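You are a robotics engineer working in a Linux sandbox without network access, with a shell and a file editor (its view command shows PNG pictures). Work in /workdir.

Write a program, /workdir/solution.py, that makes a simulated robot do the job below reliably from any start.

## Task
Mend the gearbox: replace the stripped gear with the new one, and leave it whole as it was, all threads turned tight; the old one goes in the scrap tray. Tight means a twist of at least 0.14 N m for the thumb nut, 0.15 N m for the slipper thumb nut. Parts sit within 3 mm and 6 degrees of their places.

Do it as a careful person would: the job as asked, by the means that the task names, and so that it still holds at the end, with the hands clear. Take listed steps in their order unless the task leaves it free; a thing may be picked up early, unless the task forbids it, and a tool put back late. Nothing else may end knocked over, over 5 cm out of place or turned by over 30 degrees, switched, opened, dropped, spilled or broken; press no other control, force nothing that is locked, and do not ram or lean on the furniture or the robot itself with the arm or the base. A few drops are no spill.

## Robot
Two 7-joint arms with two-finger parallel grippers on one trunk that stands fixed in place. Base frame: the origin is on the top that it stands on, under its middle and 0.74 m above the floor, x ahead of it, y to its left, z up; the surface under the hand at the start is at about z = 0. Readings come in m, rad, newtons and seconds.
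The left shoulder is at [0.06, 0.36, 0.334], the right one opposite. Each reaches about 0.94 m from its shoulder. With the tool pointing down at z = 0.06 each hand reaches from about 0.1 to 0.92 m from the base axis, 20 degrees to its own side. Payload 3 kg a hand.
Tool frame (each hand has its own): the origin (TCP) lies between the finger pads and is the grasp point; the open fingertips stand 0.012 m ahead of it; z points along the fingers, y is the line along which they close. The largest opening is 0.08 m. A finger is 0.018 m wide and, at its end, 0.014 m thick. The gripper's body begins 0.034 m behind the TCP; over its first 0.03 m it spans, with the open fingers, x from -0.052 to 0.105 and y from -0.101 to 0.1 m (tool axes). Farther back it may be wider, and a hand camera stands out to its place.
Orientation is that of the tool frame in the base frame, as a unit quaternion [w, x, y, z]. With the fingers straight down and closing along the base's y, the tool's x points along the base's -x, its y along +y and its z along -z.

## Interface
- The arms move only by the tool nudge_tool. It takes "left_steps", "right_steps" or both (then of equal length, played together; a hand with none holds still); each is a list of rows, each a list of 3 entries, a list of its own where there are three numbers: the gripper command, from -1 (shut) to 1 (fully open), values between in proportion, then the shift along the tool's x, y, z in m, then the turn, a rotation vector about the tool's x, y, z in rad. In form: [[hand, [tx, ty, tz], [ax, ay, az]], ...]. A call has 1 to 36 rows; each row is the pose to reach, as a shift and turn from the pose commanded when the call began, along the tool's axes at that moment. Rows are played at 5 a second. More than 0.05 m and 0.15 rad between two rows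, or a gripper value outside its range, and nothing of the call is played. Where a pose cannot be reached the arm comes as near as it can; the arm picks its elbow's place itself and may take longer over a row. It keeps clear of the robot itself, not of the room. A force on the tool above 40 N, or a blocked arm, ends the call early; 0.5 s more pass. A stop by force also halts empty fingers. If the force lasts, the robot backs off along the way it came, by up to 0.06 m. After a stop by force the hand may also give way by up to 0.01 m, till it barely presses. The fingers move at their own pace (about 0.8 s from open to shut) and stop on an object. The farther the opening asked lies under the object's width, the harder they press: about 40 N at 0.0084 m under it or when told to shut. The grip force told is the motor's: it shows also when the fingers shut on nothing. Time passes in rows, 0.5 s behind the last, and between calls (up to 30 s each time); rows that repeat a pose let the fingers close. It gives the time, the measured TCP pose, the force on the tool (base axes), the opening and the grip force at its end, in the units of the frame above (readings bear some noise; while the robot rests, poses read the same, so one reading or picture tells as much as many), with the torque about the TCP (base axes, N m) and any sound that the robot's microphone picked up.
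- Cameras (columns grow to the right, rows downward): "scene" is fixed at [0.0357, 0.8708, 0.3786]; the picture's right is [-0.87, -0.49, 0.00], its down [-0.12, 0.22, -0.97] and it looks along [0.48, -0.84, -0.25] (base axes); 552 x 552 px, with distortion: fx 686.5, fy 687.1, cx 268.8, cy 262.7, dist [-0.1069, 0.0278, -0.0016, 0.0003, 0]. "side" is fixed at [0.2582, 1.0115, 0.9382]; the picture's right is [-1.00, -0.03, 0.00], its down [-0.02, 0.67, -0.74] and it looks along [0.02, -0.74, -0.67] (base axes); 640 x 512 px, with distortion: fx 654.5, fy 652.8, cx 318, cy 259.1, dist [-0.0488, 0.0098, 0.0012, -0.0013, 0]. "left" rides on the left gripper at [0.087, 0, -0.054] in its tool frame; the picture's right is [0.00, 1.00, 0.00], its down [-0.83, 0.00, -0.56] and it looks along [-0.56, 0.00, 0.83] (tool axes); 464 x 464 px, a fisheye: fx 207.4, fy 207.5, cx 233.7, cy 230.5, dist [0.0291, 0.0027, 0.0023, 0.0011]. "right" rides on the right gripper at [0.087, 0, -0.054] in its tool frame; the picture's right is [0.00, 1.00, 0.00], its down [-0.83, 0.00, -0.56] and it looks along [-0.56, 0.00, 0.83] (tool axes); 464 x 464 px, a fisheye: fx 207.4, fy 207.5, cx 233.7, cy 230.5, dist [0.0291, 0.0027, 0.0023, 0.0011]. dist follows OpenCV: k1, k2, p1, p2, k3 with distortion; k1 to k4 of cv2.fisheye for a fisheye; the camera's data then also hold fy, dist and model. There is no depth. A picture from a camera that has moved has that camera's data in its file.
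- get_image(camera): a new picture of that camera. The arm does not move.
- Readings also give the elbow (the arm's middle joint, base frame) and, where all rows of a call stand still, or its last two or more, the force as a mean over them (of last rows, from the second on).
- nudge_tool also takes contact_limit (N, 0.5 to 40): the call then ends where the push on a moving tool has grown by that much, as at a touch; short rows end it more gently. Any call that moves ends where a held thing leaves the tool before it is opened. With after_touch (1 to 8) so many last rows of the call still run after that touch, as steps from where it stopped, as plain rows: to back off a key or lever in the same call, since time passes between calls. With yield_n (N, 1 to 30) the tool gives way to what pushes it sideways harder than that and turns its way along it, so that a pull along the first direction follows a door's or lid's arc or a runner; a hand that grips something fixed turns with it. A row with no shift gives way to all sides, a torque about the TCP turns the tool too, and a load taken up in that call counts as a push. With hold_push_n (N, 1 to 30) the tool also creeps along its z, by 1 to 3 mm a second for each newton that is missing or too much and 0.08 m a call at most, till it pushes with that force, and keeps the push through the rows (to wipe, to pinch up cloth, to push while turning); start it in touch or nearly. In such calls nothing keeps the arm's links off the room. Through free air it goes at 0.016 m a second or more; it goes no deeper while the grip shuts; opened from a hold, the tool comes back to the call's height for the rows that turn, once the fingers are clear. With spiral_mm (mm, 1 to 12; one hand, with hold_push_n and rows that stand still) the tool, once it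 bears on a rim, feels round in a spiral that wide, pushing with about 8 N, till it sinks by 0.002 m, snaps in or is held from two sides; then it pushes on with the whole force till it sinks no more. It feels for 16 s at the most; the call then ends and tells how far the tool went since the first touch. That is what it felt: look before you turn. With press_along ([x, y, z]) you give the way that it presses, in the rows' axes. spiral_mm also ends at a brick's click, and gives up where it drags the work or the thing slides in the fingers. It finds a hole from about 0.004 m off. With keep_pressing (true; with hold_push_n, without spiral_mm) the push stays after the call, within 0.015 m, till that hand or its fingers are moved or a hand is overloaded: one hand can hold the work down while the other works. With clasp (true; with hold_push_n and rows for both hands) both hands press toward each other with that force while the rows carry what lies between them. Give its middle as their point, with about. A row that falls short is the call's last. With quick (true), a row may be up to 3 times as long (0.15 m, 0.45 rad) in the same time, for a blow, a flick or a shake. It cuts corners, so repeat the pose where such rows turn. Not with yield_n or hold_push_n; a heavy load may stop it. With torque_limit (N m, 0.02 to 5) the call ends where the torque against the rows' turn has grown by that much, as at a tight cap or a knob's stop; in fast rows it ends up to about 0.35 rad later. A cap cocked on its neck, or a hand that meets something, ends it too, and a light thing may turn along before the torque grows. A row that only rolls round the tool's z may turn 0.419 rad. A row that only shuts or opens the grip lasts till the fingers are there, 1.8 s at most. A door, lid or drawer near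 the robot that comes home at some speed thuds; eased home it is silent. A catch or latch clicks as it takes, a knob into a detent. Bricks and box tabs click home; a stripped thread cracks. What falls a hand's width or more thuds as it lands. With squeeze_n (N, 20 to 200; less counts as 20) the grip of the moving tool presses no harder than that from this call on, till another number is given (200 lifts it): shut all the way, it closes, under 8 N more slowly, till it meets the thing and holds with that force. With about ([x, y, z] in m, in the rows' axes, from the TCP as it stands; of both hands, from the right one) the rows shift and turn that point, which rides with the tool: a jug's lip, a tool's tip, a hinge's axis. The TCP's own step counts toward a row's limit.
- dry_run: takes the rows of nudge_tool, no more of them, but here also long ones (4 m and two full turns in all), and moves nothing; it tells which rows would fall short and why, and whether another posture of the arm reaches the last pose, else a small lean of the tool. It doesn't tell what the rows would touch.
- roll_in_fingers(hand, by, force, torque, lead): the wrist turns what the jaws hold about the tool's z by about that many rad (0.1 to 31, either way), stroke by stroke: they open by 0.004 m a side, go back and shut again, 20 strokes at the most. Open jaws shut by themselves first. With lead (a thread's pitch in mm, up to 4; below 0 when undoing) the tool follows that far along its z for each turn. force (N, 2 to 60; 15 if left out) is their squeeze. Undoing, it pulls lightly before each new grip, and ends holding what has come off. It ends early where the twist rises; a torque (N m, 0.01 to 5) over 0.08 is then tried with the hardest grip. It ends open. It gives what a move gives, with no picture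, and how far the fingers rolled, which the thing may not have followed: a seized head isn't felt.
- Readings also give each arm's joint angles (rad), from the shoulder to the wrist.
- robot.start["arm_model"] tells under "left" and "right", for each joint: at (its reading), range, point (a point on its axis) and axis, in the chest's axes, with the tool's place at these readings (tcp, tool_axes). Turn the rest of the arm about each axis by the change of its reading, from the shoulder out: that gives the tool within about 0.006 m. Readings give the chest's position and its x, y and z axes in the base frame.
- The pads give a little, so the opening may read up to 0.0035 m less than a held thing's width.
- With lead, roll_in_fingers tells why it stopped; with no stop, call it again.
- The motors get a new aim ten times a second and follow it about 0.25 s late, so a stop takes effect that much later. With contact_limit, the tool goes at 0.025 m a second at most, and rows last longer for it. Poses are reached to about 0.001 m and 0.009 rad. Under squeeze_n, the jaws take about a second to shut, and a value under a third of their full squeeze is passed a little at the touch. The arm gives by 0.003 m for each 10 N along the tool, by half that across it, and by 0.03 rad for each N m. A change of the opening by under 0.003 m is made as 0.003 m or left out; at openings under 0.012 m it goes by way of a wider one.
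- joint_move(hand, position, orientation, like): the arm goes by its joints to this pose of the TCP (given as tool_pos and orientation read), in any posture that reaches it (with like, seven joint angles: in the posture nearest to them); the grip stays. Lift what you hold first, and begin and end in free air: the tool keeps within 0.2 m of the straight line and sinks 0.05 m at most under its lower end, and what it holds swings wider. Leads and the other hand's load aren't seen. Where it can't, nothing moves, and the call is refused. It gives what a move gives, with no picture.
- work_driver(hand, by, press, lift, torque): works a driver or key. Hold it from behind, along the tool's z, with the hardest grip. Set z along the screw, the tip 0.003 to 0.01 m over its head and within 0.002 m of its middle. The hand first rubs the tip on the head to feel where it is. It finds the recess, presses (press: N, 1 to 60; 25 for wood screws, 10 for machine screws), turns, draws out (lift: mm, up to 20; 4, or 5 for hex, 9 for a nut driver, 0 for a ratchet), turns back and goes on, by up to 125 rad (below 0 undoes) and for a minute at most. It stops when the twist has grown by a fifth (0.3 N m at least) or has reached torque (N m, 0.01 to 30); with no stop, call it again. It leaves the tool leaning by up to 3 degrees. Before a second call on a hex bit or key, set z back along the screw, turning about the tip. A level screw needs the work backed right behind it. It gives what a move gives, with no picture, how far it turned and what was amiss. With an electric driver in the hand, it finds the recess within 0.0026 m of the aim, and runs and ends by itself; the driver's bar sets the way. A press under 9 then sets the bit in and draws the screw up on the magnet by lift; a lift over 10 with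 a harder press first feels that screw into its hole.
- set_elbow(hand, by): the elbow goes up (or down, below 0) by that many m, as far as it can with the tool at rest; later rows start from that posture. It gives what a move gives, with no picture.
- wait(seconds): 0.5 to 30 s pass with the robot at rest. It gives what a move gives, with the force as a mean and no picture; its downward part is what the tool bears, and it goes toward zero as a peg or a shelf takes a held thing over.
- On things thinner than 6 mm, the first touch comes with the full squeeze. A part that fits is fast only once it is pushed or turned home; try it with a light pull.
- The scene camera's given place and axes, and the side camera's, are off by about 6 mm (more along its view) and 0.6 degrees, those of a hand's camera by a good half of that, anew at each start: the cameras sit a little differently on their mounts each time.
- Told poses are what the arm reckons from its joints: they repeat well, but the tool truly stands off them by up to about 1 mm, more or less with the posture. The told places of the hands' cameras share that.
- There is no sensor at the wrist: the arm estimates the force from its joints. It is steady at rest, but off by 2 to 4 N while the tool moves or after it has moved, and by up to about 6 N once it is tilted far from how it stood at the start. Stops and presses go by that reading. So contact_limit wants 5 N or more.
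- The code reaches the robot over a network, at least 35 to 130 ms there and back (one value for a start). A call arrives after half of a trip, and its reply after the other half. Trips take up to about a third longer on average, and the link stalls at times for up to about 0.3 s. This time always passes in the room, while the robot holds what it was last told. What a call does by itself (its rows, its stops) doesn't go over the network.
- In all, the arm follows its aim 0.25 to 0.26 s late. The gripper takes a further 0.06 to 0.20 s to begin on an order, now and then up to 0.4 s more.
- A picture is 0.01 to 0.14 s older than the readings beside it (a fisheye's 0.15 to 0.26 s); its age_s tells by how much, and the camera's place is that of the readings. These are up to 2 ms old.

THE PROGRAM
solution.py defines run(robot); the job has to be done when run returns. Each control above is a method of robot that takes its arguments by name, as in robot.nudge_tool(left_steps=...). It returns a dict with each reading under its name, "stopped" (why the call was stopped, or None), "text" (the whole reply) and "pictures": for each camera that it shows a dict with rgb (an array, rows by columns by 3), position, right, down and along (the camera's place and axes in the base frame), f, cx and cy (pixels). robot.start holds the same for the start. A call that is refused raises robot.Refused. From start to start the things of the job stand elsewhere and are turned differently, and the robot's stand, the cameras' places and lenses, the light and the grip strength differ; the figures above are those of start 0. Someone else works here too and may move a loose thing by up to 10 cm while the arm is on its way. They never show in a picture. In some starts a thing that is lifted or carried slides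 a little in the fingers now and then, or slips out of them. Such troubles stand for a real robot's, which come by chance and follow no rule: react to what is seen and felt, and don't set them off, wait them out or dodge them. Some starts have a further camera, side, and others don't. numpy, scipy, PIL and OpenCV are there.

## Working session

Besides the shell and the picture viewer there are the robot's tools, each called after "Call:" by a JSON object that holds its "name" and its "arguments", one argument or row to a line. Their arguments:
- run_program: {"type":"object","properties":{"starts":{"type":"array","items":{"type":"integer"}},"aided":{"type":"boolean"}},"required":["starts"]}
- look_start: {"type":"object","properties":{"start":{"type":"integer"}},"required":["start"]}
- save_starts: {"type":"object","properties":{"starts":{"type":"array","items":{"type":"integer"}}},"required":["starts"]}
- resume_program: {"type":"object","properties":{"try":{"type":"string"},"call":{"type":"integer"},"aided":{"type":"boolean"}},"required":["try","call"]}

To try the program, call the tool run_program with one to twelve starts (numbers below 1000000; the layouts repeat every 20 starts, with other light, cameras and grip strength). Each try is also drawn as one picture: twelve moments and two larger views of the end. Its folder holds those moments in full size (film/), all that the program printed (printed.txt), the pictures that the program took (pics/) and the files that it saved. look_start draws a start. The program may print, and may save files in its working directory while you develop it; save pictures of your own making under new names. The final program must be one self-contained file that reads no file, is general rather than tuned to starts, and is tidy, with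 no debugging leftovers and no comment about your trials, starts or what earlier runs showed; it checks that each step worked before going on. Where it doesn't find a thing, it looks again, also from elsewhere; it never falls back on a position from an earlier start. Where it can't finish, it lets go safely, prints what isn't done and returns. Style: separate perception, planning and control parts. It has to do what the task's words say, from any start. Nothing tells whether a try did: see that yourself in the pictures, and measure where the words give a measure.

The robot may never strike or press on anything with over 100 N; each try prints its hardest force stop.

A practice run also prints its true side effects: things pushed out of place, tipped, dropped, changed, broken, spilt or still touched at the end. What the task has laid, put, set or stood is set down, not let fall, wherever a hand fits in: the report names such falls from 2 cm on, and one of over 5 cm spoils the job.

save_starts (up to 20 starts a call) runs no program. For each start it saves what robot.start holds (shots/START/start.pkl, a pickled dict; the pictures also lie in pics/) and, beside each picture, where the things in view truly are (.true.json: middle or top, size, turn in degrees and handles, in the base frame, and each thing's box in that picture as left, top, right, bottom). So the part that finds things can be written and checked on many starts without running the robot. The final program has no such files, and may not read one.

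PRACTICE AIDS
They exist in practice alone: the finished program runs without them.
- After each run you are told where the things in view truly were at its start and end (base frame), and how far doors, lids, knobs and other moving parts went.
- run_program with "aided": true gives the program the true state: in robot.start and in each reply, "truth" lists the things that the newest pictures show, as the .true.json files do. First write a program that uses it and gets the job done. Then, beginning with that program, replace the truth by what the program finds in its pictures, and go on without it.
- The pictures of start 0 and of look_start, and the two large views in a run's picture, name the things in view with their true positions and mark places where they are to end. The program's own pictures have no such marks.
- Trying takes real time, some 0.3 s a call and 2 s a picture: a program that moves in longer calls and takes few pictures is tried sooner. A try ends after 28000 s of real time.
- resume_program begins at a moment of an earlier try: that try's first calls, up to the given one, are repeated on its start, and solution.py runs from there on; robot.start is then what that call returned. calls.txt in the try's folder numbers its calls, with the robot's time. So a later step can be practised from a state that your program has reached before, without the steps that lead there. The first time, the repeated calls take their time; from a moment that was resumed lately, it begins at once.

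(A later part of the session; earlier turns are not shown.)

```bash
cd /workdir && cat src/c_plan.py src/d_control.py
```

```text
# ======================================================================================
# Planning
# ======================================================================================

TRAVEL_HEIGHT = 0.135       # of the TCP; what it holds then clears the gearbox
MIRROR = {"right": 1.0, "left": -1.0}       # the figures below are the right arm's
SHOULDER = (0.06, -0.36)
CRAMPED = ((*SHOULDER, 0.34), (0.06, 0.36, 0.215), (0.0, 0.0, 0.16))    # circles round the robot's own parts
HUB = np.array([0.27, 0.12])        # over this point the hand has room to turn
WRIST_MIDDLE = np.radians(45)       # the hand's yaw from the arm's bearing when the wrist is half way round
WRIST_SWING = np.radians(150)       # how far it turns from there with ease
STOOP = np.radians(22)              # a greater lean toward the own shoulder brings the forearm down on things
TILT_RANGE = np.radians([-20, 45])  # over which the hand stays off the table while its fingers reach it


@dataclass
class Aim:
    """A pose of the hand. The yaw is not wrapped, since the wrist cannot turn without end."""
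    position: np.ndarray
    yaw: float
    tilt: float = 0.0

    @property
    def pose(self):
        return Pose(np.array(self.position, float), pointing_down(self.yaw, self.tilt))

    def at_height(self, z):
        return Aim(np.array([*self.position[:2], z]), self.yaw, self.tilt)

    def raised(self, by):
        return self.at_height(self.position[2] + by)

    def drawn_back(self, by):
        return Aim(self.pose.at(z=-by).position, self.yaw, self.tilt)

    def inward(self, by):
        """Shifted toward the hub, and so away from the robot's own parts."""
        way = np.array([*(HUB - self.position[:2]), 0.0])
        return Aim(self.position + by * way / max(np.linalg.norm(way), 0.05), self.yaw, self.tilt)


def bearing(position, side="right"):
    return np.arctan2(position[..., 1] - MIRROR[side] * SHOULDER[1], position[..., 0] - SHOULDER[0])


def wrist_turn(position, yaw, side="right"):
    return yaw - bearing(position, side) - MIRROR[side] * WRIST_MIDDLE


def stoop(position, yaw, tilt):
    """How far the hand leans toward its own shoulder."""
    return -tilt * np.cos(yaw - bearing(position))


def in_wrist_range(position, yaw):
    """The same yaw, less the whole turns that the wrist cannot make."""
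    return yaw - TURN * np.round(wrist_turn(position, yaw) / TURN)


def grip_aim(kind, pose, yaw=None):
    """Where the hand is when it holds a thing at this pose; a round thing can be held at any yaw."""
    yaw = in_wrist_range(pose.position, pose.yaw + np.pi / 2) if yaw is None else yaw
    return Aim(pose.at(y=kind.grip_y, z=kind.grip_height).position, yaw, kind.tilt)


def held_pose(kind, aim):
    """The pose of the thing that the hand holds at this aim."""
    return Pose(np.array(aim.position), spin(aim.yaw - np.pi / 2)).at(y=-kind.grip_y, z=-kind.grip_height)


def open_width(kind):
    return kind.width + 2 * kind.play


def hand_room(clearance, aim, opening):
    return clearance(aim.position + hand_points(opening) @ aim.pose.rotation.T).min()


def between(start, goal, count):
    """So many aims on the straight way from the start to the goal, which is the last of them."""
    return [Aim(start.position + (goal.position - start.position) * share, start.yaw + (goal.yaw - start.yaw) * share,
                start.tilt + (goal.tilt - start.tilt) * share) for share in np.arange(1, count + 1) / count]


def routes(start, goal, clearance=None):
    """Ways from one aim in the air to another, as lists of corners: straight, or turning over the hub.

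    Those that keep the hand off tall things come first.
    """
    hub = np.array([*HUB, max(start.position[2], goal.position[2])])
    ways = [[goal], [Aim(hub, start.yaw, start.tilt), Aim(hub, goal.yaw, goal.tilt), goal]]

    def room(way):
        return min(hand_room(clearance, aim, 0.08) for a, b in zip([start, *way], way) for aim in between(a, b, 12))

    return sorted(ways, key=lambda way: -min(room(way), 0.0)) if clearance else ways


def rank_aims(aims, clearance, opening, yaw_now):
    """The aims in the order of the room that they leave the hand, and then of the turn that they need."""
    return sorted(aims, key=lambda a: (abs(wrist_turn(a.position, a.yaw)) > WRIST_SWING,
                                       0.002 * abs(a.yaw - yaw_now) - min(hand_room(clearance, a, opening), 0.016)))


def grasps(terrain, kind, pose, yaw_now):
    """The ways to take hold of a thing on the table, the best first."""
    yaws = [None] if kind.period else np.radians(np.arange(-30, 256, 15))
    clearance = terrain.clearance(without=terrain.plan(pose, kind.prisms, 0.007))
    return rank_aims([grip_aim(kind, pose, yaw) for yaw in yaws], clearance, open_width(kind), yaw_now)


def tray_aims(terrain, kind, tray, yaw_now):
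    """The ways to set a thing down in the middle of the tray, with the fingers along its length.

    Each has a twin with the hand upright, which needs less room beside the robot's own parts.
    """
    yaws = [in_wrist_range(tray.position, tray.yaw + half + off)
            for half in (0, np.pi) for off in np.radians([0, -20, 20])]
    upright = replace(kind, tilt=0.0, grip_height=kind.grip_height + kind.width / 2 * np.sin(kind.tilt))
    aims = [grip_aim(held, tray.at(z=TRAY_FLOOR), yaw) for yaw in yaws for held in (kind, upright)]
    return rank_aims(aims, terrain.clearance(without=terrain.plan(tray, TRAY.prisms, 0.015)), open_width(kind), yaw_now)


def resting_places(terrain, kind, gearbox, kept, yaw_now, side="right", count=40):
    """Aims that set a thing down on free table near the gearbox, the best first; kept cells are left free."""
    spots = ground_grid((0.11, 0.52), (-0.16, 0.42), 0.01).reshape(-1, 3)
    for_thing, for_hand = terrain.clearance(kept=kept), terrain.clearance()
    elbow_room = np.min([np.hypot(spots[:, 0] - x, spots[:, 1] - MIRROR[side] * y) - radius
                         for x, y, radius in CRAMPED], axis=0)
    free = (for_thing(spots) > kind.width / 2) & (elbow_room > 0)
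    spots, elbow_room = spots[free], elbow_room[free]
    crowding = np.maximum(0.04 - elbow_room, 0)
    outline = np.unique(kind.rims * [1, 1, 0], axis=0)
    sweep = np.array([(0.11 * np.cos(a), 0.11 * np.sin(a), TRAVEL_HEIGHT + 0.034) for a in np.arange(12) * TURN / 12])
    overhead = for_hand(spots[:, None] + sweep).min(axis=1)
    distance = np.linalg.norm(spots - gearbox.position, axis=1)
    choices = []
    for yaw in MIRROR[side] * np.radians(np.arange(0, 241, 15 if kind.period else 30)):
        pose = Pose.flat(0, 0, 0, yaw - np.pi / 2)
        aim = grip_aim(kind, pose, yaw)
        gap = for_thing(spots[:, None] + outline @ pose.rotation.T).min(axis=1)
        room = for_hand(spots[:, None] + aim.position + hand_points(open_width(kind)) @ aim.pose.rotation.T).min(axis=1)
        least = np.minimum(np.minimum(gap, room), overhead + 0.01)
        merit = (np.minimum(gap, 0.026) + np.minimum(room, 0.022) + 4 * np.minimum(least, 0.012)
                 - 0.06 * distance - 0.15 * crowding - 0.002 * abs(yaw - yaw_now))
        usable = ((least > 0.003) & (np.abs(wrist_turn(spots, yaw, side)) < WRIST_SWING)
                  & (stoop(spots, yaw, kind.tilt) < np.minimum(STOOP, elbow_room / 0.2)))
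        choices += [(merit[i], Aim(spots[i] + aim.position, yaw, kind.tilt)) for i in np.nonzero(usable)[0]]
    chosen = []
    for _, aim in sorted(choices, key=lambda c: -c[0]):
        if all(np.linalg.norm(aim.position - a.position) + 0.03 * abs(aim.yaw - a.yaw) > 0.025 for a in chosen):
            chosen.append(aim)
        if len(chosen) == count:
            break
    return chosen


def levelled(kind, pose, aim):
    """A thing gripped at this aim, as a kind that is put down as near to level as the hand can turn it.

    With it comes a measure of how far it then is from coming to rest upright.
    """
    in_hand = pose.seen_from(aim.pose)
    tipping = np.arctan2(kind.width, kind.height) - np.radians(15)

    def unrest(tilt):
        angle = Pose(in_hand.position, pointing_down(0.0, tilt) @ in_hand.rotation).lean
        off_level = min(angle, np.pi - angle)
        return off_level + 1.2 * (off_level > tipping) + 0.6 * (angle > off_level and not kind.two_sided)

    tilt = min(np.linspace(*TILT_RANGE, 14), key=unrest)
    points = np.vstack([in_hand.position + kind.rims @ in_hand.rotation.T, hand_points(kind.width) + 0.002 * UP])
    return replace(kind, tilt=tilt, grip_height=-(points @ pointing_down(0.0, tilt)[2]).min()), unrest(tilt)


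def rescue_grips(kind, pose, things, surroundings, tried):
    """The ways to take a thing that lies anyhow, the best first: each an aim and the kind as it is then held."""
    # The posts are thickened, so that they cannot pass between the hand's points.
    posts = [replace(p, radius=0.011) for p in HOUSING if p.high > 0.05]
    things = [*things, (things[0][0], posts)]

    def clearance(points):
        return np.minimum(free_space(points, things), surroundings(points))

    def way(grip_y, width, yaw, tilt, depth):
        waist = pose.at(y=grip_y, z=kind.waist).position
        skew = abs(pose.rotation[:, 2] @ spin(yaw)[:, 1])
        gripped = replace(kind, width=width * np.sqrt(1 - skew ** 2) + kind.height * skew, grip_y=grip_y, play=0.006)
        aim = Aim(waist, yaw, tilt).drawn_back(depth)
        held, unrest = levelled(gripped, pose, aim)
        insecure = (depth / 0.011) ** 2 + 2 * min(skew, 1.2 - skew) + 8 * abs(grip_y - kind.grip_y)
        overturn = max(abs(wrist_turn(waist, yaw)) - WRIST_SWING, 0)
        awkward = 0.15 * abs(tilt) + 3 * overturn + 1.5 * (stoop(waist, yaw, tilt) > STOOP)
        room = hand_room(clearance, aim, open_width(gripped))
        cramped = -np.interp(room, (-0.05, 0.0, 0.0015, 0.01), (-25.0, 0.0, 0.4, 0.55))
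        again = sum(np.linalg.norm(aim.position - a.position) < 0.01 and abs(yaw - a.yaw) < 0.4 for a in tried)
        return unrest + insecure + awkward + cramped + again, aim, held

    grips = [(kind.grip_y, kind.width), *kind.other_grips]
    yaws = [in_wrist_range(pose.position, pose.yaw + np.pi / 2)] if kind.period else np.radians(np.arange(-40, 256, 10))
    ways = [min((way(*grip, yaw, tilt, depth) for depth in (0.002, 0.005, 0.007, 0.009, 0.0105)), key=itemgetter(0))
            for grip, yaw, tilt in product(grips, yaws, np.linspace(*TILT_RANGE, 7))]
    return [(aim, held) for _, aim, held in sorted(ways, key=itemgetter(0))]


def taking_grip(kind, pose, giving):
    """The pose in which the other hand takes an upturned thing from the giving one, and the kind as then held.

    It comes from the opposite side, with its fingers across the giver's or, on a long thing, beside them.
    """
    given_y = pose.local(giving.position)[1]
    grip_y = max(kind.grip_y, kind.grip_y - 0.022, key=lambda y: abs(y - given_y)) if kind.period else 0.0
    held = replace(kind, tilt=0.0, grip_height=max(kind.waist + 0.007, 0.014), grip_y=grip_y)
    square = giving.turned(np.cross(giving.rotation[:, 2], pose.rotation[:, 2]), 0.0).rotation
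    axes = square @ np.diag([1.0, -1.0, -1.0]) @ spin(0.0 if kind.period else np.pi / 2)
    return Pose(pose.at(y=grip_y, z=kind.waist + 0.007).position, axes), held


def circle_aims(terrain, spot, yaw_now):
    """For each of four sides, the views of a spot that there is room for, the closest first."""
    clearance, inward = terrain.clearance(), (HUB - spot[:2]) / max(np.linalg.norm(HUB - spot[:2]), 0.15)
    stations = [np.array([*(spot[:2] + back * inward), TRAVEL_HEIGHT + up])
                for back, up in ((0, 0), (0.05, 0), (0, 0.045), (0.1, 0), (0.1, 0.045), (0.15, 0), (0.15, 0.09))]
    sides = [[Aim(station, yaw) for station in stations if hand_room(clearance, Aim(station, yaw), 0.08) > 0.006]
             for yaw in np.radians([0, 85, 170, 250])]
    return sides if yaw_now < 2.2 else sides[::-1]


def search_spots(here):
    """This spot, and then spots all over the table, the nearest first."""
    spots = [np.array([x, y]) for x in (0.18, 0.40) for y in (-0.08, 0.14, 0.36)]
    return [here[:2], *sorted(spots, key=lambda spot: np.linalg.norm(spot - here[:2]))]


def survey_aims():
    """High views that cover the table between them."""
    return [Aim(np.array(position), *np.radians(angles)) for position, angles in (
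        ((0.40, 0.10, 0.34), (0, 25)), ((0.27, -0.06, 0.30), (90, 10)),
        ((0.42, 0.12, 0.33), (180, 10)), ((0.30, 0.20, 0.30), (255, 10)))]


def calibration_aims(gearbox):
    """Close views of the gearbox from its four sides."""
    return [Aim(gearbox.at(y=y, z=TRAVEL_HEIGHT).position,
                in_wrist_range(gearbox.position, gearbox.yaw + np.radians(yaw)))
            for y, yaw in ((-0.04, 255), (0.02, 180), (0.03, 90), (-0.03, 0))]


# ======================================================================================
# Control
# ======================================================================================

SHUT = -1.0
STILL = [0.0, 0.0, 0.0]
HARDEST = 200       # N; as a limit of the squeeze it leaves the gripper its full force
SWING_HEIGHT = 0.33     # from which the hand can swing freely over everything
SPARE_REACH = 0.015     # the arm's posture, and with it the edge of its reach, depends on the way that it came


class Slipped(Failure):
    """The part is no longer in the fingers."""


class Blocked(Failure):
    """The hand met something or could not get there."""


def grip_command(opening):
    return float(np.clip(opening / 0.04 - 1, -1, 1))


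class Arm:
    """Moves one arm. It keeps track of the commanded pose, from which the robot counts each call's rows."""

    def __init__(self, robot, side):
        self.robot, self.side = robot, side
        self.reading = robot.start
        self.command = self.pose
        self.grip = grip_command(self.opening)
        self.held = None        # the kind of thing in the fingers
        self.terrain = None     # the map of the table, once there is one

    def read(self, name):
        return np.array(self.reading[f"{self.side}_{name}"], float)

    @property
    def opening(self):
        return float(self.read("opening"))

    @property
    def pose(self):
        w, x, y, z = self.read("orientation")
        return Pose(self.read("tool_pos"), Rotation.from_quat([x, y, z, w]).as_matrix())

    @property
    def height(self):
        return self.read("tool_pos")[2]

    @property
    def pressed(self):
        """Whether the hand has met something."""
        return bool(self.reading["stopped"]) or np.linalg.norm(self.read("contact_force")) > 12

    @property
    def aim(self):
        """The commanded pose, with the yaw unwrapped by the last joint's angle."""
        last_joint = -MIRROR[self.side] * self.read("joint angles")[6]
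        roughly = bearing(self.command.position, self.side) + last_joint
        yaw = roughly + wrap(self.command.yaw - roughly)
        lean = pointing_down(yaw).T @ self.command.rotation
        return Aim(self.command.position, yaw, np.arctan2(lean[0, 2], lean[2, 2]))

    def picture(self):
        return self.robot.get_image(camera=self.side)["pictures"][self.side]

    def play(self, rows, loaded=False, **options):
        """Play rows and say whether they ran to their end. A loaded tool stands off its commanded pose."""
        self.reading = self.robot.nudge_tool(**{f"{self.side}_steps": rows}, **options)
        self.grip, shift, turn = rows[-1]
        asked = Pose(self.command.at(*shift).position, self.command.rotation @ Rotation.from_rotvec(turn).as_matrix())
        if self.reading["stopped"] or "hold_push_n" in options:
            self.command = self.pose
        elif loaded:
            self.command = asked
        elif np.linalg.norm(asked.position - self.pose.position) > 0.002:
            self.command = self.pose
        else:
            miss = Rotation.from_matrix(asked.rotation.T @ self.pose.rotation).as_rotvec()
            self.command = Pose((asked.position + self.pose.position) / 2,
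                                asked.rotation @ Rotation.from_rotvec(miss / 2).as_matrix())
        return not self.reading["stopped"]

    def rows_through(self, aims):
        rows, last = [], np.zeros(3)
        for aim in aims:
            turn = Rotation.from_matrix(self.command.rotation.T @ aim.pose.rotation).as_rotvec()
            long_way = turn * (1 - TURN / max(np.linalg.norm(turn), 1e-9))
            last = min(turn, long_way, key=lambda t: np.linalg.norm(t - last))
            rows.append([self.grip, self.command.local(aim.pose.position).tolist(), last.tolist()])
        return rows

    def line(self, goal, step, angle, start=None):
        start = start or self.aim
        return between(start, goal, int(max(1, np.ceil(np.linalg.norm(goal.position - start.position) / step),
                                            np.ceil(np.hypot(goal.yaw - start.yaw, goal.tilt - start.tilt) / angle))))

    def glide(self, goal, step=0.035, angle=0.135, settle=0, **options):
        """Go straight to the goal and say whether the way was free."""
        while True:
            aims = self.line(goal, step, angle) + [goal] * settle
            free = self.play(self.rows_through(aims[:20]), **options)
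            if self.held:
                self.check_hold()
            if not free or len(aims) <= 20:
                return free

    def move(self, goal, **options):
        """Go to the goal, setting out anew where the arm falls short."""
        for _ in range(4):
            if not self.glide(goal, **options):
                break
            if np.linalg.norm(self.pose.position - goal.position) < 0.0025 and abs(self.aim.yaw - goal.yaw) < 0.05:
                return
            self.command = self.pose
            if self.pressed:
                break
        raise Blocked(f"the {self.side} hand did not get to {np.round(goal.position, 3)}")

    def rise(self, height=TRAVEL_HEIGHT, **options):
        """Go straight up. Where the robot's own parts are in the way, go on at a slant toward the hub."""
        for aside in (0.0, 0.02, 0.02, 0.03):
            try:
                if self.height < height - 0.003:
                    self.move(self.aim.inward(aside).at_height(height), **options)
            except Blocked:
                if self.pressed:
                    raise
        if self.height < height - 0.04:
            raise Blocked(f"the {self.side} hand cannot rise")
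        self.untwist()

    def untwist(self):
        """Where the upper arm has crept round toward its stop, turn it back with the hand empty and high up."""
        aim, joints = self.aim, self.read("joint angles").tolist()
        if abs(joints[2]) > 1.4 and not self.held:
            self.glide(aim.at_height(max(self.height, SWING_HEIGHT)))
            with suppress(self.robot.Refused):
                self.swing_to(self.pose, [bearing(aim.position, self.side), 0.0, 0.0, *joints[3:]])
            self.move(aim, settle=2)

    def route(self, goal, then=()):
        """The corners of a way to over the goal, and on through further aims, that the arm can follow, or None."""
        start, over = (aim.at_height(max(aim.position[2], TRAVEL_HEIGHT)) for aim in (self.aim, goal))
        for way in routes(start, over, self.terrain and self.terrain.clearance()):
            aims = [aim for a, b in zip([self.aim, *way, *then], [*way, *then]) for aim in self.line(b, 1.0, 1.0, a)]
            if "fall short" not in self.robot.dry_run(**{f"{self.side}_steps": self.rows_through(aims)})["text"]:
                return way
        return None

    def can_reach(self, goal, run_up=0.0):
        """Say whether the hand can get to the goal and away again, going this far along its fingers."""
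        ready = goal.drawn_back(run_up)
        return self.route(ready, then=(ready, goal, ready, ready.at_height(TRAVEL_HEIGHT))) is not None

    def first_in_reach(self, aims):
        """The first aim that the hand can get to. Among the best ones, those with reach to spare come first."""
        with_spare = (aim for aim in aims[:12] if self.can_reach(aim.inward(-SPARE_REACH)))
        for aim in chain(with_spare, aims):
            if self.can_reach(aim):
                return aim
        raise Blocked(f"the place is out of the {self.side} hand's reach")

    def travel(self, goal, **options):
        """Go up to the travelling height and across to over the goal."""
        self.rise()
        way = self.route(goal)
        if way is None:
            raise Blocked(f"there is no way for the {self.side} hand to {np.round(goal.position, 3)}")
        pace = {} if self.held else {"step": 0.06, "angle": 0.3, "quick": True}
        for corner in way:
            self.move(corner, **pace, **options)
        self.untwist()

    def swing_to(self, pose, joints):
        """Go through free air by the joints, and end as near to these angles as the pose allows."""
        x, y, z, w = Rotation.from_matrix(pose.rotation).as_quat()
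        self.reading = self.robot.joint_move(hand=self.side, position=pose.position.tolist(),
                                             orientation=[w, x, y, z], like=joints)
        self.command = self.pose

    def advance(self, by, **options):
        """Go along the fingers and say whether the way was free."""
        depths = np.linspace(0, by, int(abs(by) / 0.01) + 2)[1:]
        return self.play([[self.grip, [0.0, 0.0, z], STILL] for z in depths], **options)

    def open(self, width, ease=0.0):
        """Open the fingers, drawing back by so much as they let go."""
        self.held = None
        self.play([[grip_command(width), [0.0, 0.0, -ease], STILL]])

    def let_go(self):
        """Lower what the hand holds until it rests, open the fingers a little, and draw the hand up."""
        if self.held:
            with suppress(Slipped):
                self.glide(self.aim.at_height(0.0), step=0.005, contact_limit=6)
        if self.grip == SHUT:
            self.open(self.opening + 0.012, ease=0.001)
        self.rise()

    def shut(self, squeeze):
        self.play([[SHUT, STILL, STILL]], loaded=True, squeeze_n=squeeze)

    def take(self, kind, squeeze=None):
        self.shut(squeeze or kind.squeeze)
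        self.held = kind
        self.check_hold()

    def check_hold(self):
        """In the air, a part that has only shifted in the fingers still counts as held, to be put down gently."""
        if not -0.0045 < self.opening - self.held.width < 0.003:
            self.play([[SHUT, STILL, STILL]] * 5, loaded=True)      # the fingers may still be closing
            empty = self.opening < 0.008
            aloft = self.height > SHAFT_TOP + 0.02
            self.held = replace(self.held, width=self.opening) if aloft and not empty else None
            raise Slipped("the fingers are empty" if empty else "the part sits askew in the fingers")

    def feel_in(self, push, width):
        """Press straight down, feeling round in a spiral of this width in millimetres where the part catches."""
        self.play([[SHUT, STILL, STILL]] * 10, hold_push_n=push, spiral_mm=width,
                  press_along=(-UP @ self.command.rotation).tolist())
        self.check_hold()

    @staticmethod
    def roll_rows(grip, start, end, pitch=0.0):
        """Rows that roll the tool from one angle to another, following a thread of this pitch."""
        count = int(np.ceil(abs(end - start) / 0.41))
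        return [[grip, [0.0, 0.0, float(pitch * (a - start) / TURN)], [0.0, 0.0, float(a)]]
                for a in np.linspace(start, end, count + 1)[1:]]

    def roll(self, by, pitch=0.0, **options):
        """Roll the tool; a positive angle screws down."""
        return self.play(self.roll_rows(self.grip, 0.0, by, pitch), **options)

    def wind_back(self, swing, opening):
        """Let go and roll back for a stroke of this swing."""
        self.held, loose = None, grip_command(opening)
        self.play([[loose, STILL, STILL], *self.roll_rows(loose, 0.0, -swing)])

    def stroke(self, swing, pitch, opening, squeeze):
        """Let go, roll back, grip again and roll by the swing, in one call."""
        loose = grip_command(opening)
        back = [[loose, STILL, STILL], *self.roll_rows(loose, 0.0, -swing)]
        forth = [[SHUT, STILL, [0.0, 0.0, float(-swing)]], *self.roll_rows(SHUT, -swing, 0.0, pitch)]
        self.play(back + forth, loaded=True, squeeze_n=squeeze)
        self.check_hold()

    def comes_away(self, pull=0.0035):
        """Pull lightly and say whether the held part follows; if it does not, ease off again."""
        before = self.height
        self.play([[SHUT, [0.0, 0.0, -pull], STILL]] * 2, loaded=True)
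        if self.height - before > 0.001:
            return True
        self.play([[SHUT, [0.0, 0.0, pull], STILL]], loaded=True)
        return False
```

```bash
cd /workdir && cat runs/045_start341/printed.txt; ls runs/045_start341 runs/045_start341/pics | head -60; sed -n '270,420p' runs/045_start341/calls.txt | cut -c1-170 | grep -v dry_run; cat build.sh
```

```text
Starting over with the stripped gear: the fingers are empty.
Stopped: the stripped gear could not be set upright.
Not done: put the stripped gear in the scrap tray; fit the new gear; fit the gear cover; fit the thumb nut by the slipper; fit the thumb nut by the differential; fit the inner slipper plate; fit the spur gear; fit the pressure plate; fit the slipper spring; fit the slipper thumb nut; check the result.
runs/045_start341:
calls.txt
film
film.png
pics
printed.txt
solution.py

runs/045_start341/pics:
000_left.json
000_left.png
000_right.json
000_right.png
000_scene.json
000_scene.png
000_side.json
000_side.png
007_right.json
007_right.png
010_right.json
010_right.png
013_right.json
013_right.png
017_right.json
017_right.png
023_right.json
023_right.png
026_right.json
026_right.png
029_right.json
029_right.png
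033_right.json
033_right.png
071_right.json
071_right.png
089_right.json
089_right.png
108_right.json
108_right.png
128_right.json
128_right.png
153_right.json
153_right.png
190_right.json
190_right.png
239_right.json
239_right.png
257_right.json
257_right.png
287_right.json
287_right.png
291_right.json
291_right.png
295_right.json
295_right.png
299_right.json
299_right.png
304_right.json
304_right.png
308_right.json
271 454.5 s nudge_tool
272 454.6 s get_image
275 457.3 s nudge_tool
276 457.4 s get_image
319 492.3 s nudge_tool
320 494.8 s nudge_tool
321 499.4 s nudge_tool
322 501.8 s nudge_tool
323 503.4 s nudge_tool
324 506.8 s nudge_tool
#!/bin/sh
cd /workdir; cat src/[a-e]_*.py > solution.py; [ "$1" = dev ] && cat dev/wrap.py >> solution.py; python3 -m py_compile solution.py
```

```bash
cd /workdir && cat dev/wrap.py; awk '{print}' runs/045_start341/calls.txt | sed -n '225,470p' | awk '{printf "%s:%s:%s  ", $1,$2,substr($4,1,5)} END {print ""}'; cat src/a_model.py
```

```text
# ---------------- development wrapper (not part of the final program)
import pickle as _pk, time as _tm, traceback as _tb
_LOG=open('log.txt','w'); _T0=_tm.time(); _ST={'n':0,'t':0,'truth':None,'tag':''}
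def _log(*a): print(*a,file=_LOG,flush=True)
def _mm(v): return '('+','.join('%.1f'%(1e3*x) for x in v)+')'
class _Proxy:
    def __init__(s,r): s._r=r; s.start=r.start; s.Refused=r.Refused
    def __getattr__(s,name):
        f=getattr(s._r,name)
        def call(**kw):
            r=f(**kw); _ST['n']+=1
            if name=='get_image':
                pic=dict(r['pictures'][kw['camera']]); a=_ST['job'].arm
                pic.update(tool_pos=a.reading['right_tool_pos'],tool_q=a.reading['right_orientation'],opening=a.opening,truth=r.get('truth'),mount=None if _ST['job'].camera is None else _ST['job'].camera.mount.copy(),held=next((k for k,v in globals().items() if isinstance(v,Kind) and v.prisms is a.held.prisms and k.isupper()),None) if a.held else None,tag=_ST['tag'])
                _pk.dump(pic,open('p%04d.pkl'%_ST['n'],'wb')); _ST['truth']=r.get('truth'); _ST.setdefault('T',[]).append(r.get('truth') or []); o=''
                if a.held and r.get('truth'):
                    for t in r['truth']:
                        if 'centre' in t and 'tilt' in t and np.linalg.norm(np.array(t['centre'])-a.pose.position)<0.03:
                            o+=' INHAND %s tool%s tilt %s yaw %s'%(t['name'],_mm((np.array(t['centre'])-a.pose.position)@pointing_down(a.aim.yaw)),t['tilt'],t['yaw'])
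                _log('  %d pic'%_ST['n'],o)
            elif name=='dry_run':
                if 'every row' not in r['text']: _log('  %d dry'%_ST['n'],r['text'][:120])
            else:
                h='left' if 'left_steps' in kw or kw.get('hand')=='left' else 'right'; _ST['t']=r['time']; w,x,y,z=r[h+'_orientation']; R=Rotation.from_quat([x,y,z,w]).as_matrix()
                extra={k:v for k,v in r.items() if not k.startswith(('left','right','chest','stop')) and k not in('text','time','truth','pictures')}
                _log('  %d t%.1f'%(_ST['n'],r['time']),h[0],len(kw.get(h+'_steps',[])),_mm(r[h+'_tool_pos']),'y%.0f'%np.degrees(np.arctan2(-R[0,1],R[1,1])),'F',r[h+'_contact_force'],'Tz',r[h+'_wrist_torque'][2],'j%.1f'%r[h+'_joint angles'][2],'op %.1f'%(1e3*r[h+'_opening']),'g',r[h+'_grasp_force'],'JM' if name=='joint_move' else ''.join(k[0] for k in kw if 'steps' not in k),('STOP '+r['stopped'][:150].replace('stopped in ','').replace('(right hand)','').split('; the comm')[0]) if r['stopped'] else '',extra or '')
            return r
        return call
def _trace(cls,name,result=False):
    f=getattr(cls,name)
    def g(self,*a,**k):
        tag=name+' '+' '.join(x.name for x in a if isinstance(x,Part))
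        if not result: _ST['tag']=tag; _log('>',tag,'t%.0f'%_ST['t'],'real%.0f'%(_tm.time()-_T0))
        try: r=f(self,*a,**k)
        except Exception as e: _log('! ',tag,type(e).__name__,e); raise
        if result: _log('=',tag,r if not isinstance(r,float) else round(r,2))
        return r
    setattr(cls,name,g)
for _n in [n for n in 'survey look_for recover take_off pick_up set_aside set_down scrap fit unscrew screw_down inspect stand_clear rescue turn_over'.split() if hasattr(Job,n)]: _trace(Job,_n)
for _n in ['spot','shows_home','shows_scrapped']: _trace(Job,_n,True)
for _n in ['comes_away']: _trace(Arm,_n,True)
_sight=sight
def sight(view,kind,guess,hidden,*a,**k):
    s=_sight(view,kind,guess,hidden,*a,**k)
    if _ST['job'].terrain:
        near=[t for t in _ST['truth'] or [] if 'tilt' in t and np.linalg.norm(np.array(t['centre'])-s.pose.at(z=kind.height/2).position)<0.008]
        near.sort(key=lambda t:np.linalg.norm(np.array(t['centre'])-s.pose.at(z=kind.height/2).position))
        _log('    sight',_mm(s.pose.position),'y%.1f L%.2f A%.2f T%.2f S%.2f'%(np.degrees(s.pose.yaw),s.likeness,s.apart,s.on_table,s.seen),*['ERR %s %s tilt %s yaw %s'%(t['name'],_mm(s.pose.at(z=kind.height/2).position-t['centre']),t['tilt'],t['yaw']) for t in near[:1]])
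    return s
_lr=Job.look_round
def _lr2(self,part,spot):
    _ST['T']=[]; n0=_ST['n']; t0=_tm.process_time(); p=_lr(self,part,spot)
    nm={'spur gear':'slipper spur gear'}.get(part.name,'thumb nut' if part.kind is THUMB_NUT else part.name)
    T={(tuple(np.round(t['centre'],3).tolist()),t['tilt']) for TT in _ST['T'] for t in TT if t['name']==nm and 'tilt' in t}
    _log('LOC',part.name,'at',_mm(spot[:2]),'calls',n0,_ST['n'],'->',p and (_mm(p.at(z=part.kind.height/2).position),round(np.degrees(p.lean))),'truth',T,'cpu%.0f'%(_tm.process_time()-t0)); return p
Job.look_round=_lr2
_sh=Job.shows_home
def _sh2(self,part,view):
    s=Fit(view,part.kind,self.seat_of(part),view.blind).judge(self.seat_of(part)); _log('    home L%.2f A%.2f S%.2f'%(s.likeness,s.apart,s.seen)); return _sh(self,part,view)
Job.shows_home=_sh2
_init=Job.__init__
def _i(self,robot): _init(self,robot); _ST['job']=self
Job.__init__=_i
_run=run
def run(robot):
    try: _run(_Proxy(robot))
    except Exception: _log(_tb.format_exc()); raise
    finally:
        j=_ST['job']
        if j.gearbox is not None: _log('gearbox',_mm(j.gearbox.position),np.degrees(j.gearbox.yaw),'mount',_mm(j.camera.mount))
        if j.terrain: _pk.dump((j.terrain.fixed,j.terrain.loose),open('terrain.pk','wb'))
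        _log('END t%.0f real%.0f'%(_ST['t'],_tm.time()-_T0))
225:406.1:nudge  226:407.2:nudge  227:408.8:nudge  228:410.4:nudge  229:412.8:nudge  230:414.0:nudge  231:414.2:dry_r  232:414.3:dry_r  233:414.4:dry_r  234:414.5:dry_r  235:414.6:dry_r  236:414.6:dry_r  237:414.8:dry_r  238:414.9:dry_r  239:415.1:dry_r  240:415.2:dry_r  241:415.4:dry_r  242:417.6:nudge  243:419.1:nudge  244:420.4:nudge  245:420.7:dry_r  246:420.8:dry_r  247:422.4:nudge  248:422.5:get_i  249:423.0:dry_r  250:423.1:dry_r  251:425.1:nudge  252:425.2:get_i  253:425.7:dry_r  254:425.9:dry_r  255:427.8:nudge  256:427.9:get_i  257:428.6:dry_r  258:428.8:dry_r  259:430.8:nudge  260:430.8:get_i  261:447.3:dry_r  262:447.4:dry_r  263:448.8:nudge  264:448.9:get_i  265:449.5:dry_r  266:449.7:dry_r  267:451.6:nudge  268:451.7:get_i  269:452.4:dry_r  270:452.6:dry_r  271:454.5:nudge  272:454.6:get_i  273:455.2:dry_r  274:455.3:dry_r  275:457.3:nudge  276:457.4:get_i  277:484.8:dry_r  278:484.8:dry_r  279:485.0:dry_r  280:485.1:dry_r  281:485.3:dry_r  282:485.3:dry_r  283:485.5:dry_r  284:485.6:dry_r  285:485.7:dry_r  286:485.8:dry_r  287:486.0:dry_r  288:486.0:dry_r  289:486.2:dry_r  290:486.3:dry_r  291:486.5:dry_r  292:486.5:dry_r  293:486.7:dry_r  294:486.8:dry_r  295:486.9:dry_r  296:487.0:dry_r  297:487.1:dry_r  298:487.2:dry_r  299:487.4:dry_r  300:487.4:dry_r  301:487.6:dry_r  302:487.7:dry_r  303:487.9:dry_r  304:487.9:dry_r  305:488.1:dry_r  306:488.1:dry_r  307:488.4:dry_r  308:488.4:dry_r  309:488.6:dry_r  310:488.6:dry_r  311:488.8:dry_r  312:488.9:dry_r  313:489.0:dry_r  314:489.1:dry_r  315:489.2:dry_r  316:489.3:dry_r  317:489.4:dry_r  318:489.6:dry_r  319:492.3:nudge  320:494.8:nudge  321:499.4:nudge  322:501.8:nudge  323:503.4:nudge  324:506.8:nudge  325:507.1:dry_r  326:507.1:dry_r  327:507.3:dry_r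  328:507.4:dry_r  329:507.5:dry_r  330:507.5:dry_r  331:507.7:dry_r  332:507.7:dry_r  333:507.9:dry_r  334:507.9:dry_r  335:508.1:dry_r  336:508.1:dry_r  337:508.2:dry_r  338:508.3:dry_r  339:508.5:dry_r  340:508.5:dry_r  341:508.7:dry_r  342:508.8:dry_r  343:509.0:dry_r  344:509.1:dry_r  345:509.3:dry_r  346:509.4:dry_r  347:509.5:dry_r  348:509.6:dry_r  349:509.7:dry_r  350:509.8:dry_r  351:509.9:dry_r  352:510.0:dry_r  353:510.1:dry_r  354:510.2:dry_r  355:510.3:dry_r  356:510.4:dry_r  357:510.5:dry_r  358:510.6:dry_r  359:510.7:dry_r  360:510.8:dry_r  361:510.9:dry_r  362:511.0:dry_r  363:511.1:dry_r  364:511.2:dry_r  365:511.5:dry_r  366:511.5:dry_r  367:511.6:dry_r  368:511.7:dry_r  369:511.9:dry_r  370:511.9:dry_r  371:512.1:dry_r  372:512.1:dry_r  373:512.3:dry_r  374:512.3:dry_r  375:512.4:dry_r  376:512.5:dry_r  377:512.6:dry_r  378:512.7:dry_r  379:512.8:dry_r  380:512.9:dry_r  381:513.0:dry_r  382:513.0:dry_r  383:513.1:dry_r  384:513.2:dry_r  385:513.4:dry_r  386:513.5:dry_r  387:513.6:dry_r  388:513.7:dry_r  389:513.8:dry_r  390:513.9:dry_r  391:514.0:dry_r  392:514.0:dry_r  393:514.2:dry_r  394:514.2:dry_r  395:514.4:dry_r  396:514.4:dry_r  397:514.6:dry_r  398:514.6:dry_r  399:514.7:dry_r  400:514.8:dry_r  401:514.9:dry_r  402:515.0:dry_r  403:515.1:dry_r  404:515.2:dry_r  405:515.4:dry_r  406:515.5:dry_r  407:515.6:dry_r  408:515.7:dry_r  409:515.8:dry_r  410:515.9:dry_r  411:516.0:dry_r  412:516.1:dry_r  413:516.2:dry_r  414:516.3:dry_r  415:516.4:dry_r  416:516.5:dry_r  417:516.6:dry_r  418:516.6:dry_r  419:516.8:dry_r  420:516.9:dry_r  421:517.0:dry_r  422:517.1:dry_r  423:517.2:dry_r  424:517.3:dry_r  425:517.5:dry_r  426:517.6:dry_r  427:517.8:dry_r  428:517.8:dry_r  429:518.0:dry_r  430:518.0:dry_r  431:518.2:dry_r  432:518.2:dry_r  433:518.3:dry_r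  434:518.4:dry_r  435:518.5:dry_r  436:518.6:dry_r  437:518.7:dry_r  438:518.8:dry_r  439:518.9:dry_r  440:519.0:dry_r  441:519.1:dry_r  442:519.2:dry_r  443:519.4:dry_r  444:519.5:dry_r  445:519.8:dry_r  446:519.8:dry_r  447:520.0:dry_r  448:520.0:dry_r  449:520.2:dry_r  450:520.2:dry_r  451:520.3:dry_r  452:520.4:dry_r  453:520.5:dry_r  454:520.6:dry_r  455:520.7:dry_r  456:520.8:dry_r  457:520.9:dry_r  458:521.0:dry_r  459:521.1:dry_r  460:521.2:dry_r  461:521.3:dry_r  462:521.4:dry_r  463:521.5:dry_r  464:521.6:dry_r  465:522.0:dry_r  466:522.0:dry_r  467:522.1:dry_r  468:522.2:dry_r  469:522.3:dry_r  470:522.4:dry_r  
"""Mend the gearbox: strip it down, swap the idler gear, scrap the old one and build it up again.

The right arm does the work and looks through its own hand camera; the left arm stands aside.
The file has five parts: the model of the things, perception, planning, control and the job.
Lengths are in metres and angles in radians.
"""
from contextlib import suppress
from dataclasses import dataclass, field, replace
from functools import partial
from itertools import chain, groupby, product
from operator import itemgetter

import cv2
import numpy as np
from scipy import ndimage, optimize
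from scipy.spatial.transform import Rotation

TURN = 2 * np.pi
UP = np.array([0.0, 0.0, 1.0])
WORK_AREA = ((0.0, 0.68), (-0.32, 0.56))        # x and y ranges of the table that is mapped
ROBOT_FRONT = 0.19                              # the x up to which the robot's own parts stand on it


class Failure(Exception):
    """A step that could not be done."""


def spin(yaw):
    return Rotation.from_euler("z", yaw).as_matrix()


def wrap(angle, period=TURN):
    return (angle + period / 2) % period - period / 2


# ======================================================================================
# Model of the things
# ======================================================================================

@dataclass(frozen=True)
class Prism:
    """An upright cylinder, drawn out over a rectangle (x0, y0, x1, y1), with its paints."""
    low: float
    high: float
    radius: float
    face: str
    wall: str = None
    core: tuple = (0.0, 0.0, 0.0, 0.0)

    def level_distance(self, points):
        plan = points[..., :2]
        return np.linalg.norm(plan - np.clip(plan, self.core[:2], self.core[2:]), axis=-1) - self.radius


def disc(z, radius, paint, y=0.0):
    """A round mark on a level face."""
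    return Prism(z, z, radius, paint, core=(0.0, y, 0.0, y))


def bore(height, radius, paint="hole"):
    """A hole as it shows on the top and on the bottom."""
    return disc(height + 2e-5, radius, paint), disc(-2e-5, radius, paint)


@dataclass(frozen=True)
class Kind:
    """What a thing looks like and how it is held. Its origin is the middle of its foot."""
    prisms: tuple
    width: float            # across the grip
    height: float
    grip_height: float = 0.015      # of the TCP over the foot
    grip_y: float = 0.0
    tilt: float = 0.0       # lean of the hand that keeps its body off the slipper shaft
    play: float = 0.008     # room on each side between the thing and the open fingers
    squeeze: float = 20.0   # N; light things are carried in a light grip
    period: float = 0.0     # least turn after which it looks the same; 0 for round things
    two_sided: bool = False     # whether it looks the same upside down
    hub: bool = False           # whether a low hub on its top is all that tells its two sides apart
    other_grips: tuple = ()     # further places where a long thing can be taken, each a grip_y and a width

    @property
    def waist(self):
        """The height of the middle of its widest part."""
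        widest = max(self.prisms, key=lambda p: p.radius)
        return (widest.low + widest.high) / 2

    @property
    def rims(self):
        """Points on its edges."""
        return np.array([(p.radius * np.cos(a), y + p.radius * np.sin(a), z) for p in self.prisms if p.high > p.low
                         for y in np.unique(np.linspace(p.core[1], p.core[3], 7)) for z in (p.low, p.high)
                         for a in np.arange(12) * TURN / 12])

    @property
    def reach(self):
        return max(np.hypot(max(-p.core[0], p.core[2]), max(-p.core[1], p.core[3])) + p.radius
                   for p in self.prisms)


def paints_of(prisms):
    return {paint for p in prisms for paint in (p.face, p.wall) if paint}


def gear_kind(paint, wall, **sides):
    prisms = (Prism(0, 0.014, 0.0127, paint, wall), Prism(0.014, 0.017, 0.006, paint), *bore(0.017, 0.0028))
    return Kind(prisms, 0.027, 0.017, grip_height=0.0195, tilt=np.radians(15), play=0.0065, **sides)


STUD_Y, SHAFT_Y, IDLER_Y, DIFFERENTIAL_Y = 0.075, -0.034, -0.011, 0.029
SHAFT_TOP = 0.098

SLIPPER_NUT = Kind((Prism(0, 0.014, 0.012, "red"), *bore(0.014, 0.003)), 0.024, 0.014, two_sided=True)
THUMB_NUT = Kind((Prism(0, 0.014, 0.010, "blue"), *bore(0.014, 0.0025)), 0.020, 0.014, two_sided=True)
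SPRING = Kind((Prism(0, 0.014, 0.007, "green"), *bore(0.014, 0.0042, "any")),
              0.014, 0.014, two_sided=True)
PRESSURE_PLATE = Kind((Prism(0, 0.005, 0.018, "orange"), Prism(0.005, 0.010, 0.010, "orange"),
                       *bore(0.010, 0.003)), 0.036, 0.010, grip_height=0.014, hub=True)
SPUR_GEAR = Kind((Prism(0, 0.008, 0.0267, "grey", "shade"), *bore(0.008, 0.003)),
                 0.055, 0.008, grip_height=0.0145, two_sided=True)
INNER_PLATE = Kind((Prism(0, 0.005, 0.008, "grey", "any"), Prism(0.005, 0.010, 0.020, "grey", "any"),
                    disc(0.01001, 0.0188, "brown"), disc(0.010015, 0.0108, "grey"), *bore(0.010, 0.003)),
                   0.040, 0.010, grip_height=0.017, tilt=np.radians(15))
OLD_GEAR = gear_kind("brown", "brown", two_sided=True)
NEW_GEAR = gear_kind("white", "shade", hub=True)
COVER = Kind((Prism(0, 0.022, 0.011, "black", core=(0, -STUD_Y, 0, STUD_Y)),
              Prism(0, 0.022, 0.0206, "black", core=(0, SHAFT_Y, 0, DIFFERENTIAL_Y)),
              Prism(0, 0.022, 0.033, "black", core=(0, DIFFERENTIAL_Y, 0, DIFFERENTIAL_Y)),
              disc(0.02201, 0.008, "grey", SHAFT_Y), disc(0.02202, 0.004, "any", SHAFT_Y),
              disc(0.02201, 0.011, "grey", DIFFERENTIAL_Y), disc(0.02202, 0.0065, "any", DIFFERENTIAL_Y)),
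             0.0413, 0.022, grip_height=0.0195, grip_y=-0.008, tilt=np.radians(15), play=0.0075, squeeze=45.0,
             period=TURN, other_grips=((SHAFT_Y, 0.0413), (DIFFERENTIAL_Y, 0.066), (-0.068, 0.022), (0.073, 0.022)))
TRAY = Kind((Prism(0, 0.022, 0.006, "red", core=(-0.034, -0.044, 0.034, 0.044)),), 0.08, 0.022, period=np.pi)
TRAY_FLOOR = 0.004
TRAY_SHELL = (replace(TRAY.prisms[0], high=TRAY_FLOOR),
              *(Prism(0, TRAY.height, 0.003, "red", core=core) for x, y in ((0.038, 0.048), (-0.038, -0.048))
                for core in ((x, -0.048, x, 0.048), (-0.038, y, 0.038, y))))

# What stays fixed to the table when the parts are off: holder, housing, differential, shaft and studs.
# Its y axis runs from stud to stud.
HOUSING = (Prism(0, 0.008, 0.002, "shade", core=(-0.048, -0.098, 0.048, 0.098)),
           *(replace(p, low=0.008, high=0.026) for p in COVER.prisms[:3]),
           *(Prism(0.026, top, radius, "shade", core=(0, y, 0, y)) for y, radius, top in (
               (DIFFERENTIAL_Y, 0.026, 0.041), (DIFFERENTIAL_Y, 0.006, 0.056), (SHAFT_Y, 0.011, 0.041),
               (SHAFT_Y, 0.003, SHAFT_TOP), (STUD_Y, 0.003, 0.055), (-STUD_Y, 0.003, 0.055))))

# The room that the whole gearbox takes up.
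ENVELOPE = (HOUSING[0],
            *(Prism(0.008, 0.048, p.radius + 0.002, "any", core=p.core) for p in COVER.prisms[:3]),
            Prism(0.048, 0.066, 0.028, "any", core=(0, SHAFT_Y, 0, SHAFT_Y)),
            Prism(0.066, 0.104, 0.013, "any", core=(0, SHAFT_Y, 0, SHAFT_Y)),
            Prism(0.048, 0.062, 0.011, "any", core=(0, -STUD_Y, 0, STUD_Y)))


def finger_prisms(opening):
    """The two fingers in the tool frame."""
    return [Prism(low, high, 0.003, "any", core=(-0.008, min(near, far), 0.008, max(near, far)))
            for side in (-1, 1)
            for low, high, inner, outer in ((-0.012, 0.014, 0.001, 0.018), (-0.036, -0.004, 0.008, 0.03))
            for near, far in [(side * (opening / 2 + inner), side * (opening / 2 + outer))]]


def hand_points(opening):
    """Points on the outside of the hand, its camera and the wrist, in the tool frame."""
    fingers = [(x, side * (opening / 2 + out), z) for x in (-0.009, 0.009) for side in (-1, 1)
               for out, z in ((0.0, 0.012), (0.014, 0.012), (0.018, -0.008), (0.026, -0.024))]
    body = [(x, y, z) for x in (-0.023, 0.0, 0.023) for y in np.linspace(-0.1, 0.1, 11) for z in (-0.034, -0.09)]
    box = [(-0.052, y, z) for y in (-0.025, 0.0, 0.025) for z in (-0.045, -0.08)]
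    camera = [(x, y, -0.04) for x in (0.07, 0.088, 0.105) for y in (-0.02, 0.0, 0.02)]
    wrist = [(0.06 * np.cos(a), 0.06 * np.sin(a), -0.16) for a in np.arange(8) * TURN / 8]
    return np.array(fingers + body + box + camera + wrist)


def pointing_down(yaw, tilt=0.0):
    """The tool's axes. At yaw 0 the fingers close along y; a tilt raises the camera's side."""
    return spin(yaw) @ np.diag([-1.0, 1.0, -1.0]) @ Rotation.from_euler("y", tilt).as_matrix()


@dataclass
class Pose:
    position: np.ndarray
    rotation: np.ndarray = field(default_factory=lambda: np.eye(3))

    @classmethod
    def flat(cls, x, y, z=0.0, yaw=0.0):
        return cls(np.array([x, y, z], float), spin(yaw))

    @property
    def yaw(self):
        return np.arctan2(-self.rotation[0, 1], self.rotation[1, 1])

    def at(self, x=0.0, y=0.0, z=0.0):
        return Pose(self.position + self.rotation @ [x, y, z], self.rotation)

    @property
    def lean(self):
        return np.arccos(np.clip(self.rotation[2, 2], -1, 1))

    def turned(self, turn, height):
        """Turned by a rotation vector about the point at this height on its axis."""
        return Pose(self.at(z=height).position, Rotation.from_rotvec(turn).as_matrix() @ self.rotation).at(z=-height)

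    def overturned(self, height):
        return self.turned(np.pi * self.rotation[:, 1], height)

    def local(self, points):
        return (points - self.position) @ self.rotation

    def seen_from(self, frame):
        return Pose(frame.local(self.position), frame.rotation.T @ self.rotation)

    def carried_by(self, frame):
        return Pose(frame.at(*self.position).position, frame.rotation @ self.rotation)


def free_space(points, things):
    """The distance from points to the table and to the nearest of these things, taken as solid below their tops."""
    gaps = [np.maximum(p.level_distance(local), local[:, 2] - p.high)
            for pose, prisms in things for local in [pose.local(points)] for p in prisms]
    return np.min([points[:, 2], *gaps], axis=0)


@dataclass
class Part:
    """A part of the gearbox, its place there, and where it is now."""
    name: str
    kind: Kind
    station: float          # along the gearbox
    seat: float             # height of its foot when it is home
    entry: float            # height of its foot where it first meets its post
    pitch: float = 0.0      # of its thread, if it is a nut
    swing: tuple = ()       # yaws, from the gearbox's, between which the hand turns it
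    home: bool = True
    place: Pose = None      # where it was last seen or put while it is off the gearbox


def gearbox_parts():
    """The parts over the idler, in the order in which they come off."""
    wide, narrow = np.radians([0, 250]), np.radians([38, 142])
    return [Part("slipper thumb nut", SLIPPER_NUT, SHAFT_Y, 0.090, SHAFT_TOP, 0.001, wide),
            Part("slipper spring", SPRING, SHAFT_Y, 0.076, SHAFT_TOP),
            Part("pressure plate", PRESSURE_PLATE, SHAFT_Y, 0.066, SHAFT_TOP),
            Part("spur gear", SPUR_GEAR, SHAFT_Y, 0.058, SHAFT_TOP),
            Part("inner slipper plate", INNER_PLATE, SHAFT_Y, 0.048, SHAFT_TOP),
            Part("thumb nut by the differential", THUMB_NUT, STUD_Y, 0.048, 0.055, 0.0008, wide),
            Part("thumb nut by the slipper", THUMB_NUT, -STUD_Y, 0.048, 0.055, 0.0008, narrow),
            Part("gear cover", COVER, 0.0, 0.026, 0.084)]


def gearbox_prisms(parts):
    """The shape of the gearbox with those of the parts that are home."""
    return [*HOUSING, *(replace(p, low=p.low + part.seat, high=p.high + part.seat,
                                core=tuple(np.add(p.core, [0, part.station] * 2)))
                        for part in parts if part.home for p in part.kind.prisms if p.high > p.low)]
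```

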